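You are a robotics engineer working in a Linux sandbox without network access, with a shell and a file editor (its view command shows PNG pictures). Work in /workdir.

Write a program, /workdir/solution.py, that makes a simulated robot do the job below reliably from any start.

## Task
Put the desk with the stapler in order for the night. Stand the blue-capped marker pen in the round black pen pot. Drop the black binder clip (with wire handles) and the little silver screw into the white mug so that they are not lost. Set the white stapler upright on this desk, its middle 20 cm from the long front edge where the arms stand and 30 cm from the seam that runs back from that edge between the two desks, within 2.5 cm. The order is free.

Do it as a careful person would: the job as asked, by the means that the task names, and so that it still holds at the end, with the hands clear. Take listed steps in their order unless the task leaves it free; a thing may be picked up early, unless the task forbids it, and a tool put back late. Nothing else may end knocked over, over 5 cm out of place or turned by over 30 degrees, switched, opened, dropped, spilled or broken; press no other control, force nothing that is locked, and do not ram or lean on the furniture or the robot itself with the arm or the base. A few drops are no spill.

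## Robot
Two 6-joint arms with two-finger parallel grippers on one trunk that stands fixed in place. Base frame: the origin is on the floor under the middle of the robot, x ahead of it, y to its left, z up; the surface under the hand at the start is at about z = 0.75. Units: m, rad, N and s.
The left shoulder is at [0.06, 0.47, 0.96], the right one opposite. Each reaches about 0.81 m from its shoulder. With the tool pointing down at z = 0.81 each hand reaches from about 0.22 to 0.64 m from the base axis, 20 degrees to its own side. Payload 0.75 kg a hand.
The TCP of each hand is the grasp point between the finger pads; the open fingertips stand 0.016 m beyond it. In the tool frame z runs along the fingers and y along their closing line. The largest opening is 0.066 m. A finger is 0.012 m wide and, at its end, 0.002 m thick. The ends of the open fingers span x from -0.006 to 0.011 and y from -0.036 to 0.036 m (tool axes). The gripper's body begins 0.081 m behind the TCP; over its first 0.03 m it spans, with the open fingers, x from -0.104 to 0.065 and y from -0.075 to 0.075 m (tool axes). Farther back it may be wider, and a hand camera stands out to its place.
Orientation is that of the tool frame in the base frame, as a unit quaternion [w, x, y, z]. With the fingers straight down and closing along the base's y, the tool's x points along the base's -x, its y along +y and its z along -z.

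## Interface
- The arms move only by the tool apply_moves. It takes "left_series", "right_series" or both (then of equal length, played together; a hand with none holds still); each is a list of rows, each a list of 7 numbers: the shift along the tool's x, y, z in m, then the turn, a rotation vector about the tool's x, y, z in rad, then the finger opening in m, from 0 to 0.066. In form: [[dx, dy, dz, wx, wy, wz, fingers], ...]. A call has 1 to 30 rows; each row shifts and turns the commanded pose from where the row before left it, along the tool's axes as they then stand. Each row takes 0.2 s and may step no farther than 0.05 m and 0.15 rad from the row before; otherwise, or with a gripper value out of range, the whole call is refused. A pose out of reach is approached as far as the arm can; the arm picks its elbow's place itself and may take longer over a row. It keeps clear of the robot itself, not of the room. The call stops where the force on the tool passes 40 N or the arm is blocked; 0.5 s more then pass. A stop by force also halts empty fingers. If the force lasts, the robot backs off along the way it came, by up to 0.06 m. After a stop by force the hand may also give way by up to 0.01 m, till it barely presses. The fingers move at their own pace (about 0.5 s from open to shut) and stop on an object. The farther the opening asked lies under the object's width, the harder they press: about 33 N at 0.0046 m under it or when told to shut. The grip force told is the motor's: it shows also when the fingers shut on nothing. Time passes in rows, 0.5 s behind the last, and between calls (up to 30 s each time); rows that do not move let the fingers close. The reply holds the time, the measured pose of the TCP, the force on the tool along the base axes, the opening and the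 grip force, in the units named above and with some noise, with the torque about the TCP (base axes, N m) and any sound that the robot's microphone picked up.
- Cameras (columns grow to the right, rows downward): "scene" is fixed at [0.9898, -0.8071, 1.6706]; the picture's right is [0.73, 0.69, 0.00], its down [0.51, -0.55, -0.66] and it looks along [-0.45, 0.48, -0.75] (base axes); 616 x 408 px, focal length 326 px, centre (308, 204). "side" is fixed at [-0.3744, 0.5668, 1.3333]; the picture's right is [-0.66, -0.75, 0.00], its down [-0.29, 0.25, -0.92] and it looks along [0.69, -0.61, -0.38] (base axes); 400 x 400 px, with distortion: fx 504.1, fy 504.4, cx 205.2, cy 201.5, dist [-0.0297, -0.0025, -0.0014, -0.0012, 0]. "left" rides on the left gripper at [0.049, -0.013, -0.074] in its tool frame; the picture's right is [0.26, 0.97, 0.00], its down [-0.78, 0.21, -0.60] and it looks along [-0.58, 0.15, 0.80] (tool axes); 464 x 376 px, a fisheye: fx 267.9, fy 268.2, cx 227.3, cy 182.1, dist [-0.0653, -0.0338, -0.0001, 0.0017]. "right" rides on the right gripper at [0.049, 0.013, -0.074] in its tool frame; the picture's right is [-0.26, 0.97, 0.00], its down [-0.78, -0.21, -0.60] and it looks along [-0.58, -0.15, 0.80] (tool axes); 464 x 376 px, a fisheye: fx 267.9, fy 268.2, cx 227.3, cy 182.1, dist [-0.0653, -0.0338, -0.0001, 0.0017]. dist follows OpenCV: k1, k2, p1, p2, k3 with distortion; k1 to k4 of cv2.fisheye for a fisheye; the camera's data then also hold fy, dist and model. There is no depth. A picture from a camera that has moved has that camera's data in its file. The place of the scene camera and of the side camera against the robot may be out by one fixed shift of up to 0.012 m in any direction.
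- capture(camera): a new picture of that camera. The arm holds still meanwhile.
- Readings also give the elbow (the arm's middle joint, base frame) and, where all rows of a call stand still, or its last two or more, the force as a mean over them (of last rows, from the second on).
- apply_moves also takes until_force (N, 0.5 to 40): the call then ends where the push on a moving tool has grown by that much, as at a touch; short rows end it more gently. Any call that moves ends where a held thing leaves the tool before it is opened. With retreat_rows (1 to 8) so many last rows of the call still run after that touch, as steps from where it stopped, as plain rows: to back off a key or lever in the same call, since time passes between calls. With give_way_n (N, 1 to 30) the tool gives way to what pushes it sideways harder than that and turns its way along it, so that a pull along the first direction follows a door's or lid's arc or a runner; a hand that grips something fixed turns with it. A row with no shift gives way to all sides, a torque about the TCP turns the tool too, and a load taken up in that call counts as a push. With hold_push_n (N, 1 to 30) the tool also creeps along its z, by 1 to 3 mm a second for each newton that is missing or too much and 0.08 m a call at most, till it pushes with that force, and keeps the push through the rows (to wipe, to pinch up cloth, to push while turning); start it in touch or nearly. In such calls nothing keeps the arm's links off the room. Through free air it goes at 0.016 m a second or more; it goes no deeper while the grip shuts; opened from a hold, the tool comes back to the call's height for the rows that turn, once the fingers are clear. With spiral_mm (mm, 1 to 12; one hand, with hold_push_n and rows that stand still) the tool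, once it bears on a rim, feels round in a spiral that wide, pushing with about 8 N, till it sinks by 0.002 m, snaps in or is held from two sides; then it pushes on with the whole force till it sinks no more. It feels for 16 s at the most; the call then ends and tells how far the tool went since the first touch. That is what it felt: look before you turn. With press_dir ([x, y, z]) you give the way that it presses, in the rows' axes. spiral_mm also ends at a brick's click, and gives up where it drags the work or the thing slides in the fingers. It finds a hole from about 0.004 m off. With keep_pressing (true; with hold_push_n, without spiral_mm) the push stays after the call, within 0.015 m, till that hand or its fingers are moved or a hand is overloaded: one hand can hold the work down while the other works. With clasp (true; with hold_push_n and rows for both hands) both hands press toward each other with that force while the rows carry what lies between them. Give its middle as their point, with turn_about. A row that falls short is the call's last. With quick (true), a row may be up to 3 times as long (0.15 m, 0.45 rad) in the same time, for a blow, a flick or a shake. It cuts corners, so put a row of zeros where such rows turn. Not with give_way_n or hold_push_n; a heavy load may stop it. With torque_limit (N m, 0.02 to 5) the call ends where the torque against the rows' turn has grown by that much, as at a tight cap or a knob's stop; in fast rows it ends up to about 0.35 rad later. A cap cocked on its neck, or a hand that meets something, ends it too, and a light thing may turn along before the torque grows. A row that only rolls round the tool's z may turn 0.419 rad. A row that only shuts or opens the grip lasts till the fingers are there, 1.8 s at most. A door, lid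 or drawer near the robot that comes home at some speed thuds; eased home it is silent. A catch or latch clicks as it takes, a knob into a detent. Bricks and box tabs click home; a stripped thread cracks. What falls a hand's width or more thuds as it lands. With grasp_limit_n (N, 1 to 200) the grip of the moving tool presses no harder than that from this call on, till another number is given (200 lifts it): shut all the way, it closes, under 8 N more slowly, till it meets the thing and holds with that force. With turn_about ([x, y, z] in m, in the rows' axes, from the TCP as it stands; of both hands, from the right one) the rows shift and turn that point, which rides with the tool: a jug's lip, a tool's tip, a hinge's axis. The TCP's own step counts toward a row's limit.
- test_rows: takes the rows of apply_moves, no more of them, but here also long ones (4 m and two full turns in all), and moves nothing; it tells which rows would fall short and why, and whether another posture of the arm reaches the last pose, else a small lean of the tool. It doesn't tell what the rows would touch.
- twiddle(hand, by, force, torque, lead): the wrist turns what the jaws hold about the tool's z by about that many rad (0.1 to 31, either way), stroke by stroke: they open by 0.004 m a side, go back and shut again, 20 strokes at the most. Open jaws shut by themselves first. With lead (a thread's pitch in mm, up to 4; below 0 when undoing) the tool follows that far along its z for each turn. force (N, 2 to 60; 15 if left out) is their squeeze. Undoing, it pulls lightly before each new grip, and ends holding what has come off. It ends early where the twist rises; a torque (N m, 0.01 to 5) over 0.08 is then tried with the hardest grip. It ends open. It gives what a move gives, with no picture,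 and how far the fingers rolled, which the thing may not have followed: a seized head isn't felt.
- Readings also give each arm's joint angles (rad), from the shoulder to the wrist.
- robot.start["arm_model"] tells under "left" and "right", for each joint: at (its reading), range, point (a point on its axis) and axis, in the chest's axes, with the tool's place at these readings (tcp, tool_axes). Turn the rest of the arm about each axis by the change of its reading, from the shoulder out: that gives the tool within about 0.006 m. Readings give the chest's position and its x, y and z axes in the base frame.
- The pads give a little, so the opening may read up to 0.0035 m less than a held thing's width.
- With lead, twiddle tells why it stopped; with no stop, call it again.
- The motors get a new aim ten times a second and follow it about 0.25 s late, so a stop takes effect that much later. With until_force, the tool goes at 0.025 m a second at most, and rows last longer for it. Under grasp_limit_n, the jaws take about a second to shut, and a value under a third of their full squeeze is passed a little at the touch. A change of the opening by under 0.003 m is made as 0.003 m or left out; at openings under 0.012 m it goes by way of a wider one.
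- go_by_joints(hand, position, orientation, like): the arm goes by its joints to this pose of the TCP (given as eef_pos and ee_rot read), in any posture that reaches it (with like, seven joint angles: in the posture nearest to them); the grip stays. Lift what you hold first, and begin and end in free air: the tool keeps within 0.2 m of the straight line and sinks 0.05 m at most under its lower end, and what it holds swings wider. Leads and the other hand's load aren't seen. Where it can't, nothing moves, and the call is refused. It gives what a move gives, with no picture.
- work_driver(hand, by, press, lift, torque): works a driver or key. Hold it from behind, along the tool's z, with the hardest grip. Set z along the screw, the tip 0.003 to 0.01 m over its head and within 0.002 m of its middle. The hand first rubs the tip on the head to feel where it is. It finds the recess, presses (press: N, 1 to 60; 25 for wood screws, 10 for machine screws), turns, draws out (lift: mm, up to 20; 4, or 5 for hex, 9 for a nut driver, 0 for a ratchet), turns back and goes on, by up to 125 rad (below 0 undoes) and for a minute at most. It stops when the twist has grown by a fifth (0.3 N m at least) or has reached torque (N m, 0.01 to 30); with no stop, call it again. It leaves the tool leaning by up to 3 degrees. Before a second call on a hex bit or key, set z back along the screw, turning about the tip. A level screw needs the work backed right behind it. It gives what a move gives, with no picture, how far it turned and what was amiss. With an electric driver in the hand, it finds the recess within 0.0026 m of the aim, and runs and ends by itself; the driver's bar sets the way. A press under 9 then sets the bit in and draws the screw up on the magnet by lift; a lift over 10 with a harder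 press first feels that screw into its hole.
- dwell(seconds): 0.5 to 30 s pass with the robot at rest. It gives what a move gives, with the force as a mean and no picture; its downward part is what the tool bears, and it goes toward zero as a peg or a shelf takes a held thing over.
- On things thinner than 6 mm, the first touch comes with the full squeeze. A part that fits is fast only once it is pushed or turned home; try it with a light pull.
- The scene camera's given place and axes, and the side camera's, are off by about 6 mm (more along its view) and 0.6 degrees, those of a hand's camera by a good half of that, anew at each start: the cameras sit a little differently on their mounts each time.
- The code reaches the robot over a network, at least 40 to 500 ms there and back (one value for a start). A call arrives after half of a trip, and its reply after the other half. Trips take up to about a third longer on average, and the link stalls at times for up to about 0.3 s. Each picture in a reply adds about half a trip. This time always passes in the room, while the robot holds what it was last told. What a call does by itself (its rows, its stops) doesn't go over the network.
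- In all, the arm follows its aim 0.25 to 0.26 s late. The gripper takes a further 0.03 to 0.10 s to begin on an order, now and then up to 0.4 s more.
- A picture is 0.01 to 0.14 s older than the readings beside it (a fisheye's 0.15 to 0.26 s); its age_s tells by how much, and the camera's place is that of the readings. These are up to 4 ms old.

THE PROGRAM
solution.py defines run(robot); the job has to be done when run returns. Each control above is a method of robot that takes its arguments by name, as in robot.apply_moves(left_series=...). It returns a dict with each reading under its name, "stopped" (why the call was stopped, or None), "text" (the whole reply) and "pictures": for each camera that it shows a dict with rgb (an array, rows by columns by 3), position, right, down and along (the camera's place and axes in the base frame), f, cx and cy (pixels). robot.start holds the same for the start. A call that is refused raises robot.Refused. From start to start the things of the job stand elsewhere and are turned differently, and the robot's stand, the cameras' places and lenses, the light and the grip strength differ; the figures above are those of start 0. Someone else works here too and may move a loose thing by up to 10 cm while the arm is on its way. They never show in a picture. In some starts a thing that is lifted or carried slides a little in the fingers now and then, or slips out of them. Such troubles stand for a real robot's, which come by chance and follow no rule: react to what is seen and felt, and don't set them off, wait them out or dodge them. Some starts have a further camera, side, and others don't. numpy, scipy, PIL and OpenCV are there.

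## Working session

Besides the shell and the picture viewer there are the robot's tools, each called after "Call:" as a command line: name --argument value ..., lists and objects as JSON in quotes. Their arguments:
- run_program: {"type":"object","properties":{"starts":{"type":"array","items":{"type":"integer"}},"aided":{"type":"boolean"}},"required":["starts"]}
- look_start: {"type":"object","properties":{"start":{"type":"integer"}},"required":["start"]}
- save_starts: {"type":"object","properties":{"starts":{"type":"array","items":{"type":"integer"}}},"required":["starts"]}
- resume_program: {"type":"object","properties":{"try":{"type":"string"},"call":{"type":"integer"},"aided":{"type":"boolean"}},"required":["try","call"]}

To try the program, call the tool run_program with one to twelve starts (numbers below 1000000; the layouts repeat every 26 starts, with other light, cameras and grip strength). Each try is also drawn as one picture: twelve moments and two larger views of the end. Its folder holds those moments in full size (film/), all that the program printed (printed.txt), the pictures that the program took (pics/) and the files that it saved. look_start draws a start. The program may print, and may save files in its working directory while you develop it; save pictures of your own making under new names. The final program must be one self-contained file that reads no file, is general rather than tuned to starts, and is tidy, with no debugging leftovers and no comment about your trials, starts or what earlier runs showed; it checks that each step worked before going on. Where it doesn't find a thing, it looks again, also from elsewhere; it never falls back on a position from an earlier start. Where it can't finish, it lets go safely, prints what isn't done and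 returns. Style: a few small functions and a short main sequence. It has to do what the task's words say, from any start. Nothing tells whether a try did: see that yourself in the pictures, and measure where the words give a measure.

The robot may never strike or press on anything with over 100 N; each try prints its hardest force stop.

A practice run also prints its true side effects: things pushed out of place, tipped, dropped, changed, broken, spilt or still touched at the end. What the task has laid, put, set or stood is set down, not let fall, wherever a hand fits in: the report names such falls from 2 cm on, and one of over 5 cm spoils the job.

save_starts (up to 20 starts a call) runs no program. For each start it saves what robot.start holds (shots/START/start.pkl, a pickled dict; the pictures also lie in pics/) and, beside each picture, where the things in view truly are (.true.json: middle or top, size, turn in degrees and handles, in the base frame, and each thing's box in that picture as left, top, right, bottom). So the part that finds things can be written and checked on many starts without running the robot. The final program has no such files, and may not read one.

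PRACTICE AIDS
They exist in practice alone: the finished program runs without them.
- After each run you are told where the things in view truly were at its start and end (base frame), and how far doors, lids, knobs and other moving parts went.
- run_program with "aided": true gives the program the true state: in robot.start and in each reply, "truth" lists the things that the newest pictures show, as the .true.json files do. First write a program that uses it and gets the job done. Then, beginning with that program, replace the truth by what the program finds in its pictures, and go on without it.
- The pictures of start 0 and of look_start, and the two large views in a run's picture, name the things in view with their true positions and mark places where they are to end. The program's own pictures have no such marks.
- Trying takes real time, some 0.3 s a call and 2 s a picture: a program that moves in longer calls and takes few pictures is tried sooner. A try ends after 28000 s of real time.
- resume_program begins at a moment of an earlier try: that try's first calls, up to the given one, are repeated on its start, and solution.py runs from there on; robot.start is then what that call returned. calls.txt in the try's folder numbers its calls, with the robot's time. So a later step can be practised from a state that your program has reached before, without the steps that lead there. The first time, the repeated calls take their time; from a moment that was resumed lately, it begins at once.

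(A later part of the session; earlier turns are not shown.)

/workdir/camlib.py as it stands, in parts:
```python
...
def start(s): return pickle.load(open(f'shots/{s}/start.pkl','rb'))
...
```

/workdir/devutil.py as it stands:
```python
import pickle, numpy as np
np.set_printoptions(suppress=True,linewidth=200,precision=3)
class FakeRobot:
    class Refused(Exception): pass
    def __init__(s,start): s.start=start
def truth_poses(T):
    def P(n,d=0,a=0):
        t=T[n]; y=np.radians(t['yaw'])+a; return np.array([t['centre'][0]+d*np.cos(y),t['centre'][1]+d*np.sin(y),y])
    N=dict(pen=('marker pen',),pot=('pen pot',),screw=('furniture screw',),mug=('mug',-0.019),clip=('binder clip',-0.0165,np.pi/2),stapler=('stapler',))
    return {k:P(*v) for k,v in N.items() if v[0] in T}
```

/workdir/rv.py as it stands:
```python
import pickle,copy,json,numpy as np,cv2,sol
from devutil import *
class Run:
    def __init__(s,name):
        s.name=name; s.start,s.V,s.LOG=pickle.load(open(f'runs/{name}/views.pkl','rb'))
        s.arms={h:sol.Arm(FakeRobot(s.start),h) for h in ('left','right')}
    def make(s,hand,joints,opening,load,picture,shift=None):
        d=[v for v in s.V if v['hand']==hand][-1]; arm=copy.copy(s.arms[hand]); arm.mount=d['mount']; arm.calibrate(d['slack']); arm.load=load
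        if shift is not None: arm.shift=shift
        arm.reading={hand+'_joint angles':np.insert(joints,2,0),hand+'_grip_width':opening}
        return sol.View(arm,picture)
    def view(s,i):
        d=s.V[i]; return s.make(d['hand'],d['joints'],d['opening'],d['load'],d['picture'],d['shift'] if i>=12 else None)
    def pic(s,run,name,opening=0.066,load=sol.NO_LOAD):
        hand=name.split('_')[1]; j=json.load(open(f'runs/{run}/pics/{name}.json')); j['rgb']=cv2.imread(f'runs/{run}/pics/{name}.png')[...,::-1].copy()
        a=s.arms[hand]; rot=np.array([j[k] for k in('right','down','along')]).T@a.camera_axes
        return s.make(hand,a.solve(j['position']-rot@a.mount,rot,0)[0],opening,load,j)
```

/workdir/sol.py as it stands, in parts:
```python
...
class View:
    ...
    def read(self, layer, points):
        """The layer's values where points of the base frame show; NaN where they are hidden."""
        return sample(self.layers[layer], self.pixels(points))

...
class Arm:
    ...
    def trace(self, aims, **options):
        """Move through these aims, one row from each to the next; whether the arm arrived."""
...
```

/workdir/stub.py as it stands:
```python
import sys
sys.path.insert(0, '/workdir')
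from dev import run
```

View /workdir/v/a.png

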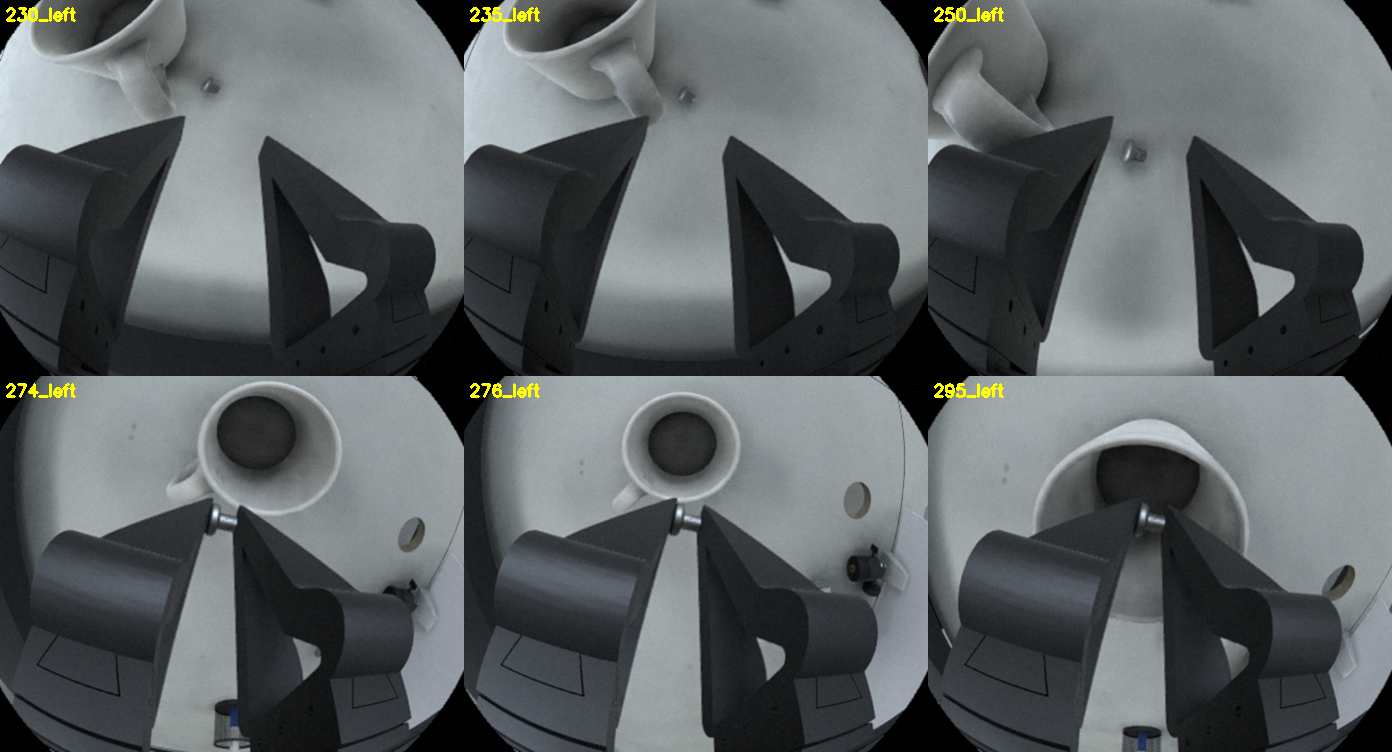

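```bash
cd /workdir && grep -v "^    \|swung\|glide\|look" runs/064_start372/trace.txt | cut -c1-140 | tail -n 24; n=$(grep -n "fingers came down" runs/064_start372/trace.txt | head -1 | cut -d: -f1); sed -n "$((n-42)),$((n+3))p" runs/064_start372/trace.txt | grep -v "# miss" | cut -c1-90; python - <<'E'
from rv import *
R=Run('064_start372'); ims=[]
import re
ids=[int(m) for m in re.findall(r'stapler close (\d+)',open('runs/064_start372/trace.txt').read())]
for i in [ids[0]-2,ids[0]-1]+ids[:4]:
    im=R.V[i]['picture']['rgb'][...,::-1].copy(); cv2.putText(im,str(i),(5,20),0,0.55,(0,255,255),2); ims.append(im)
cv2.imwrite('v/a.png',np.vstack([np.hstack(ims[i:i+3]) for i in (0,3)]))
E
```

```text
  find stapler 48 3 -> (637,122) (280) score 0.85 next 0.30 err (1,-4) 0
PLAN stapler left cost 3.37 point (-10,0,13) tilt 32 roll -8 (633,140,768) None
  stapler close 51 0.85 (-1,-0,0)
  feel False off (0,-0,-1) herr (1)
  stapler close 52 0.62 (1,0,0)
  feel True off (1,-2,31) herr (1)
RETRY in pick the fingers came down on something
BACKED OFF
  find pot 53 12 -> (480,-152) (0) score 0.48 next 0.19 err (-0,2) 0
  find mug 53 12 -> (392,299) (0) score 0.92 next 0.36 err (-1,-4) 0
handle -85 -84.0
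  find stapler 53 12 -> (635,123) (278) score 0.79 next 0.32 err (-1,-3) -2
  find stapler 65 3 -> (636,121) (278) score 0.78 next 0.26 err (0,-5) -2
PLAN stapler left cost 3.90 point (-10,0,13) tilt 16 roll -16 (632,138,773) None
  stapler close 68 0.84 (-2,-0,0)
  feel False off (1,-0,0) herr (1)
  stapler close 69 0.78 (2,0,0)
  feel True off (-1,1,17) herr (1)
PICKED stapler w 32.0
  feel True off (3,-2,19) herr (-1)
SET_DOWN stapler None
  find stapler 70 3 -> (354,146) (150) score 0.50 next 0.22 err (-0,-4) 0
PUT_AWAY stapler True
end calls 460 clock 653.9 real 841
  feel False off (0,-0,-1) herr (1)
  look 52 left
  stapler close 52 0.62 (1,0,0)
    #336 t456 apply l n2 d(14,-13,-25) p (633,143,822) F (29,-12,-5) w 51.5  
  glide off (-0,1,2)
    #337 t457 apply l n2 d(-18,12,25) p (633,144,820) F (-6,4,4) w 51.5  
    #338 t458 apply l n2 d(0,-1,3) p (633,142,815) F (-19,8,4) w 51.5  
    #339 t459 apply l n2 d(-2,-1,-4) p (634,144,815) F (6,-3,3) w 51.5  
    #340 t460 apply l n2 d(-6,8,12) p (631,143,807) F (3,-0,5) w 51.5  
    #341 t461 apply l n2 d(1,-6,-2) p (634,144,806) F (-26,10,4) w 51.5  
    #342 t462 apply l n2 d(-3,7,7) p (630,143,797) F (9,-3,3) w 51.5  
    #343 t464 apply l n2 d(4,-3,-1) p (634,141,800) F (-25,12,3) w 51.5  
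    #344 t465 apply l n2 d(14,-12,-24) p (634,144,800) F (18,-8,-7) w 51.5  
    #345 t466 apply l n2 d(-21,17,29) p (632,142,795) F (4,0,5) w 51.5  
    #346 t467 apply l n2 d(3,-4,1) p (633,142,790) F (-24,11,4) w 51.5  
    #347 t468 apply l n2 d(8,-4,-13) p (632,142,788) F (15,-7,-6) w 51.5  
    #348 t469 apply l n2 d(-20,8,20) p (632,142,785) F (-16,6,7) w 51.5  
    #349 t470 apply l n2 d(4,-5,-1) p (635,141,784) F (-23,9,7) w 51.5  
    #350 t471 apply l n2 d(20,-6,-20) p (634,141,784) F (28,-12,-8) w 51.5  
    #351 t472 apply l n2 d(-29,13,27) p (634,141,783) F (-18,6,11) w 51.5  
    #352 t474 apply l n2 d(-2,1,2) p (634,140,783) F (-21,8,11) w 51.5  
    #353 t475 apply l n2 d(7,-3,-5) p (634,140,783) F (-6,3,6) w 51.5  
  feel True off (1,-2,31) herr (1)
RETRY in pick the fingers came down on something
    #354 t477 apply l n3 d(0,0,0) p (634,140,783) F (-2,2,0) w 63.6  
    #355 t479 apply l n8 d(66,-29,-89) p (636,140,857) F (0,0,-8) w 63.6  
```

View /workdir/v/a.png

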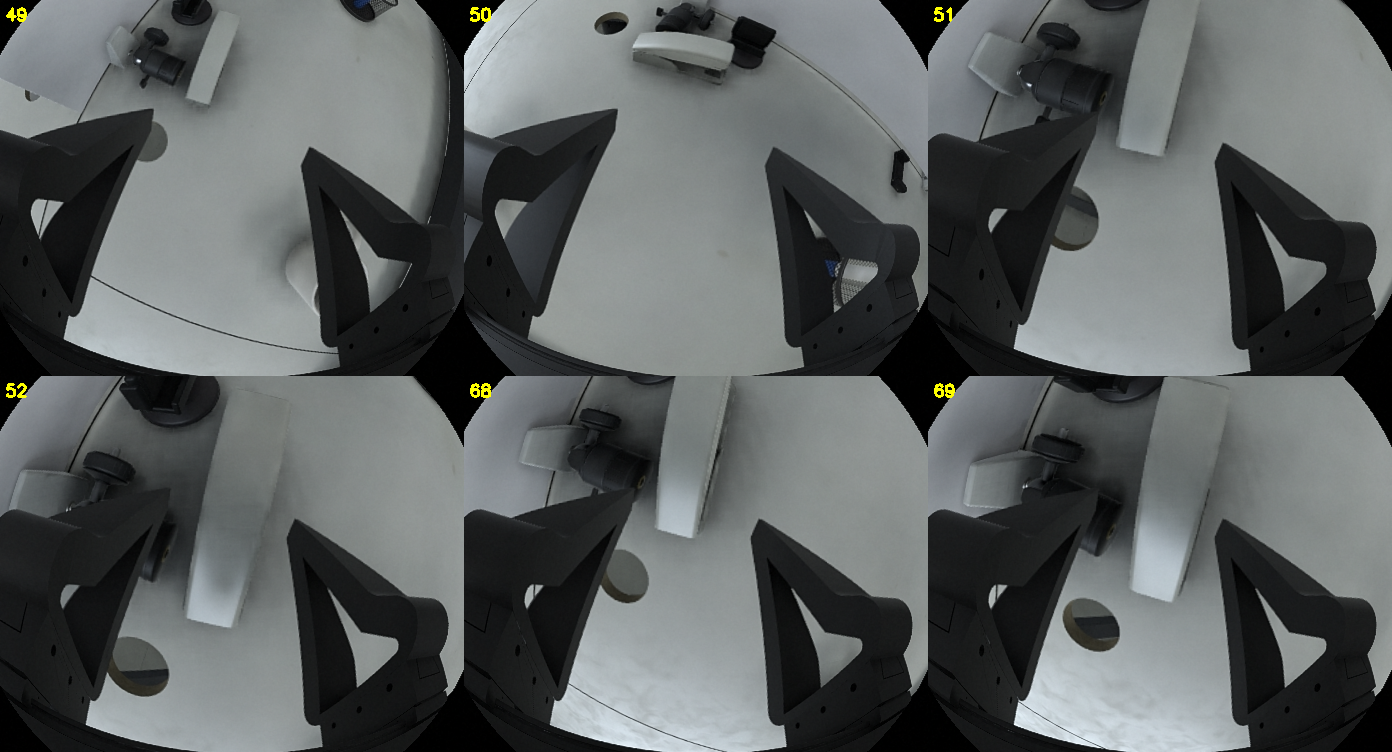

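```bash
cd /workdir && cp sol.py sol_v20.py && cp stub.py solution.py
```

```text
(no output)
```

Call:
resume_program --try "063_start379" --call 38 --aided true

```text
start 379: the program ran to its end; ended at 80 s after 0 calls; force stops 0; side effects: none; picture: runs/065_start379/film.png
truly, at the start (base frame, m): marker pen middle [0.397, 0.076, 0.759], turned 100.0 degrees; pen pot middle [0.542, -0.146, 0.799], turned -150.0 degrees; furniture screw middle [0.383, 0.254, 0.756], turned -111.0 degrees; mug middle [0.362, 0.387, 0.797], turned -137.0 degrees; binder clip middle [0.524, 0.201, 0.758], turned -79.0 degrees; stapler middle [0.621, 0.129, 0.763], turned -81.0 degrees; front right desk top [0.44, -0.1, 0.75], turned -90.0 degrees; stapler arm middle [0.621, 0.128, 0.792], turned to 0.0 degrees (shut 0.0, open 7.0); staple magazine middle [0.62, 0.131, 0.771], turned to -0.0 degrees (shut 0.0, open 6.0)
truly, at the end (base frame, m): marker pen middle [0.397, 0.076, 0.759], turned 100.0 degrees; pen pot middle [0.542, -0.146, 0.799], turned -150.0 degrees; furniture screw middle [0.383, 0.254, 0.756], turned -111.0 degrees; mug middle [0.399, 0.304, 0.797], turned -136.0 degrees; binder clip middle [0.524, 0.201, 0.758], turned -79.0 degrees; stapler middle [0.621, 0.129, 0.763], turned -81.0 degrees; front right desk top [0.44, -0.1, 0.75], turned -90.0 degrees
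truly, parts that move: stapler arm turns from 0 (shut) to 7 (open) degrees: 0 at the start, 0 to 0 on the way, 0 at the end; staple magazine turns from 0 (shut) to 6 (open) degrees: -0 at the start, -0 to -0 on the way, -0 at the end; ball head thumb screw turns from 0 (shut) to 180 (open) degrees: 0 at the start, 0 to 0 on the way, 0 at the end; phone stand cradle turns from 0 (shut) to 50 (open) degrees: 0 at the start, 0 to 0 on the way, 0 at the end; ball head camera plate turns from 0 (shut) to 120 (open) degrees: -0 at the start, -0 to -0 on the way, -0 at the end; clamp jaw slides from 0 (shut) to 32 (open) mm: -0 at the start, -0 to -0 on the way, -0 at the end
me) for name in ("left", "right")]
                 ~~~^^^^^^^^^^^^^
  File "/workdir/sol.py", line 401, in __init__
    model, picture = robot.start["arm_model"][name], robot.start["pictures"][name]
                                                     ~~~~~~~~~~~~~~~~~~~~~~~^^^^^^
KeyError: 'left'
```

```bash
cd /workdir && cat > stub_resume.py <<'E'
import sys
sys.path.insert(0, '/workdir')
import dev
def run(robot):
    for h in ('left','right'):
        robot.start['pictures'][h]=robot.capture(camera=h)['pictures'][h]
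    dev.run(robot)
E
cp stub_resume.py solution.py
```

```text
(no output)
```

Call:
resume_program --try "063_start379" --call 38 --aided true

```text
start 379: the program ran to its end; ended at 608 s after 438 calls; force stops 0; side effects: none; picture: runs/066_start379/film.png
truly, at the start (base frame, m): marker pen middle [0.397, 0.076, 0.759], turned 100.0 degrees; pen pot middle [0.542, -0.146, 0.799], turned -150.0 degrees; furniture screw middle [0.383, 0.254, 0.756], turned -111.0 degrees; mug middle [0.362, 0.387, 0.797], turned -137.0 degrees; binder clip middle [0.524, 0.201, 0.758], turned -79.0 degrees; stapler middle [0.621, 0.129, 0.763], turned -81.0 degrees; front right desk top [0.44, -0.1, 0.75], turned -90.0 degrees; stapler arm middle [0.621, 0.128, 0.792], turned to 0.0 degrees (shut 0.0, open 7.0); staple magazine middle [0.62, 0.131, 0.771], turned to -0.0 degrees (shut 0.0, open 6.0)
truly, at the end (base frame, m): marker pen middle [0.544, -0.141, 0.822], turned -21.0 degrees; pen pot middle [0.542, -0.146, 0.799], turned -150.0 degrees; mug middle [0.399, 0.306, 0.797], turned -139.0 degrees; binder clip middle [0.393, 0.312, 0.782], turned -63.0 degrees; stapler middle [0.351, 0.206, 0.763], turned 149.0 degrees; front right desk top [0.44, -0.1, 0.75], turned -90.0 degrees; stapler arm middle [0.35, 0.206, 0.792], turned to 0.0 degrees (shut 0.0, open 7.0)
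truly, parts that move: stapler arm turns from 0 (shut) to 7 (open) degrees: 0 at the start, 0 to 0 on the way, 0 at the end; staple magazine turns from 0 (shut) to 6 (open) degrees: -0 at the start, -0 to -0 on the way, -0 at the end; ball head thumb screw turns from 0 (shut) to 180 (open) degrees: 0 at the start, 0 to 0 on the way, 0 at the end; phone stand cradle turns from 0 (shut) to 50 (open) degrees: 0 at the start, 0 to 0 on the way, 0 at the end; ball head camera plate turns from 0 (shut) to 120 (open) degrees: -0 at the start, -0 to -0 on the way, -0 at the end; clamp jaw slides from 0 (shut) to 32 (open) mm: -0 at the start, -0 to -0 on the way, -0 at the end
```

```bash
cd /workdir && cp sol_v20.py solution.py && grep -v "^    \|swung\|glide\|look" runs/066_start379/trace.txt | cut -c1-120 | sed -n '27,75p'; cat sheet2.py
```

```text
  new 529
PUT_AWAY pen True
  find mug 20 1 -> (414,316) (0) score 0.89  err (2,-1) 0
handle -137 -136.0
PLAN clip left cost 0.07 point (-2,0,7) tilt 0 roll 0 (513,198,767) None
  find clip 21 1 -> (513,197) (13) score 0.84  err (5,-1) 2
  feel False off (-0,-0,-2) herr (-1)
  find clip 22 1 -> (508,198) (9) score 0.84  err (0,-0) -2
  feel True off (1,-0,14) herr (-1)
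PICKED clip w 31.5
  find mug 23 1 -> (412,319) (0) score 0.89  err (-0,1) 0
handle -137 -136.0
  feel False off (-0,-1,1) herr (1)
  floor True
PUT_IN clip None
  find mug 25 1 -> (415,318) (0) score 0.89  err (2,1) 0
handle -137 -136.0
  new 1057
PUT_AWAY clip True
  find stapler 26 3 -> (631,128) (278) score 0.80 next 0.45 err (10,-1) -1
PLAN stapler left cost 2.76 point (-10,0,13) tilt 32 roll -8 (626,146,768) None
  stapler close 29 0.80 (-3,-0,0)
  feel False off (1,-1,0) herr (1)
  stapler close 30 0.55 (-1,-0,0)
  feel True off (3,-2,19) herr (1)
PICKED stapler w 32.0
  feel True off (-0,-1,14) herr (-2)
SET_DOWN stapler None
  find stapler 31 3 -> (366,194) (149) score 0.40 next 0.27 err (3,-4) 1
PLAN stapler left cost 0.21 point (-10,0,13) tilt 16 roll 0 (381,185,769) None
  stapler close 34 0.74 (2,3,0)
  feel False off (-0,0,-1) herr (-2)
  stapler close 35 0.52 (0,0,0)
  feel True off (0,-1,12) herr (-2)
PICKED stapler w 30.7
  feel True off (-1,-0,19) herr (2)
SET_DOWN stapler None
  find stapler 36 3 -> (355,204) (150) score 0.45 next 0.23 err (4,-2) 1
PUT_AWAY stapler True
  find mug 39 1 -> (415,319) (0) score 0.89  err (2,2) 0
handle -137 -136.0
  find pot 40 12 -> (535,-144) (0) score 0.50 next 0.29 err (-7,2) 0
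  find mug 40 12 -> (415,321) (0) score 0.90 next 0.42 err (3,3) 0
handle -137 -136.0
  find stapler 40 12 -> (354,204) (148) score 0.44 next 0.34 err (3,-2) -1
  find screw 40 12 -> (574,-155) (0) score 0.42 next 0.39 err (191,-409) 0
PLAN screw left cost 3.51 point (0,0,6) tilt 24 roll 10 (393,245,768) None
  find screw 52 1 -> (386,250) (0) score 0.42  err (3,-4) 0
PLAN screw left cost 3.93 point (0,0,6) tilt -16 roll 10 (388,251,772) None
import sys,glob,cv2,numpy as np,json
# the pictures of a run that look down into the mug: sheet2.py run x y [run x y ...]
rows=[]
a=sys.argv[1:]
for run,x,y in zip(a[::3],a[1::3],a[2::3]):
    ims=[]
    for p in sorted(glob.glob(f'runs/{run}/pics/*.png')):
        if not('left' in p or 'right' in p): continue
        j=json.load(open(p[:-3]+'json')); d=np.array([float(x),float(y),0.76])-j['position']
        if np.hypot(*d[:2])>0.06 or not 0.22<-d[2]<0.31: continue
        r=np.array([j['right'],j['down'],j['along']])@d; th=np.arctan2(np.hypot(*r[:2]),r[2]); u=(r[:2]/np.hypot(*r[:2])*th*j['f']+[j['cx'],j['cy']])
        im=cv2.resize(cv2.getRectSubPix(cv2.imread(p),(150,150),tuple(map(float,u))),(375,375),interpolation=cv2.INTER_CUBIC)
        im=(255*(im/255.)**0.6).astype(np.uint8)
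        cv2.putText(im,run+' '+p.split('/')[-1][:-4],(5,18),0,0.55,(0,255,255),2); ims.append(im)
    ims=ims[-5:]
    while len(ims)<5: ims.append(np.zeros((375,375,3),np.uint8))
    rows.append(np.hstack(ims))
cv2.imwrite('v/a.png',np.vstack(rows))
```

```bash
cd /workdir && grep -v "^    \|swung\|glide\|look" runs/066_start379/trace.txt | cut -c1-120 | sed -n '76,110p'; python sheet2.py 066_start379 0.413 0.318 063_start373 0.561 0.404 063_start378 0.528 0.256
```

```text
  find screw 53 1 -> (388,249) (0) score 0.43  err (5,-5) 0
  feel False off (-1,-1,1) herr (2)
  find screw 54 1 -> (387,250) (0) score 0.50  err (4,-4) 0
  feel True off (1,-2,16) herr (2)
PICKED screw w 10.9
  find mug 55 1 -> (417,322) (0) score 0.88  err (4,4) 0
handle -137 -139.0
  feel False off (-0,0,-1) herr (2)
  floor True
PUT_IN screw None
  find mug 57 1 -> (415,318) (0) score 0.89  err (1,0) 0
handle -140 -139.0
  new 173
PUT_AWAY screw True
  find stapler 58 3 -> (353,205) (151) score 0.46 next 0.20 err (2,-1) 2
PUT_AWAY stapler True
end calls 436 clock 607.8 real 643
```

View /workdir/v/a.png

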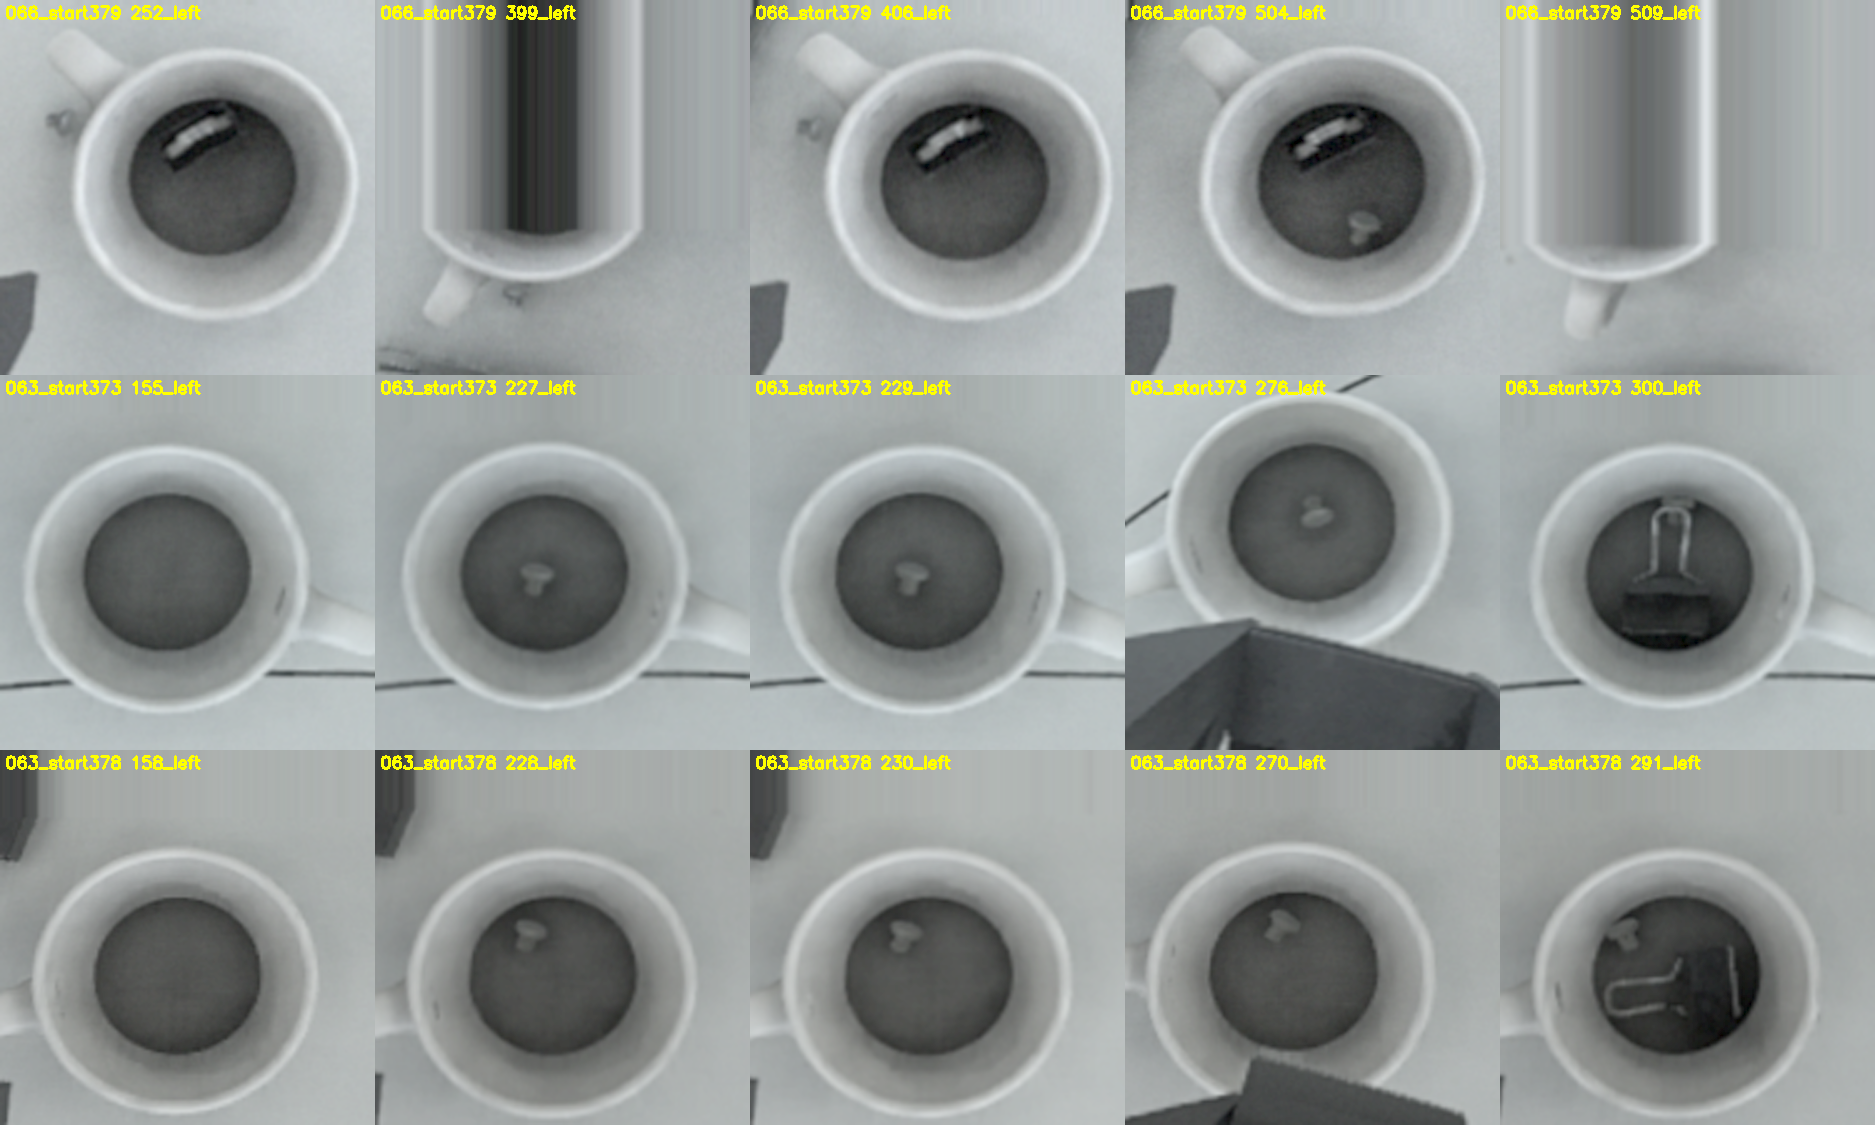

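```bash
cd /workdir && cmp sol.py solution.py && awk 'length>120' solution.py | wc -l; grep "find screw" runs/066_start379/trace.txt | head -2
```

```text
0
  find screw 0 12 -> (411,7) (0) score 0.51 next 0.45 err (28,-247) 0
  find screw 40 12 -> (574,-155) (0) score 0.42 next 0.39 err (191,-409) 0
```

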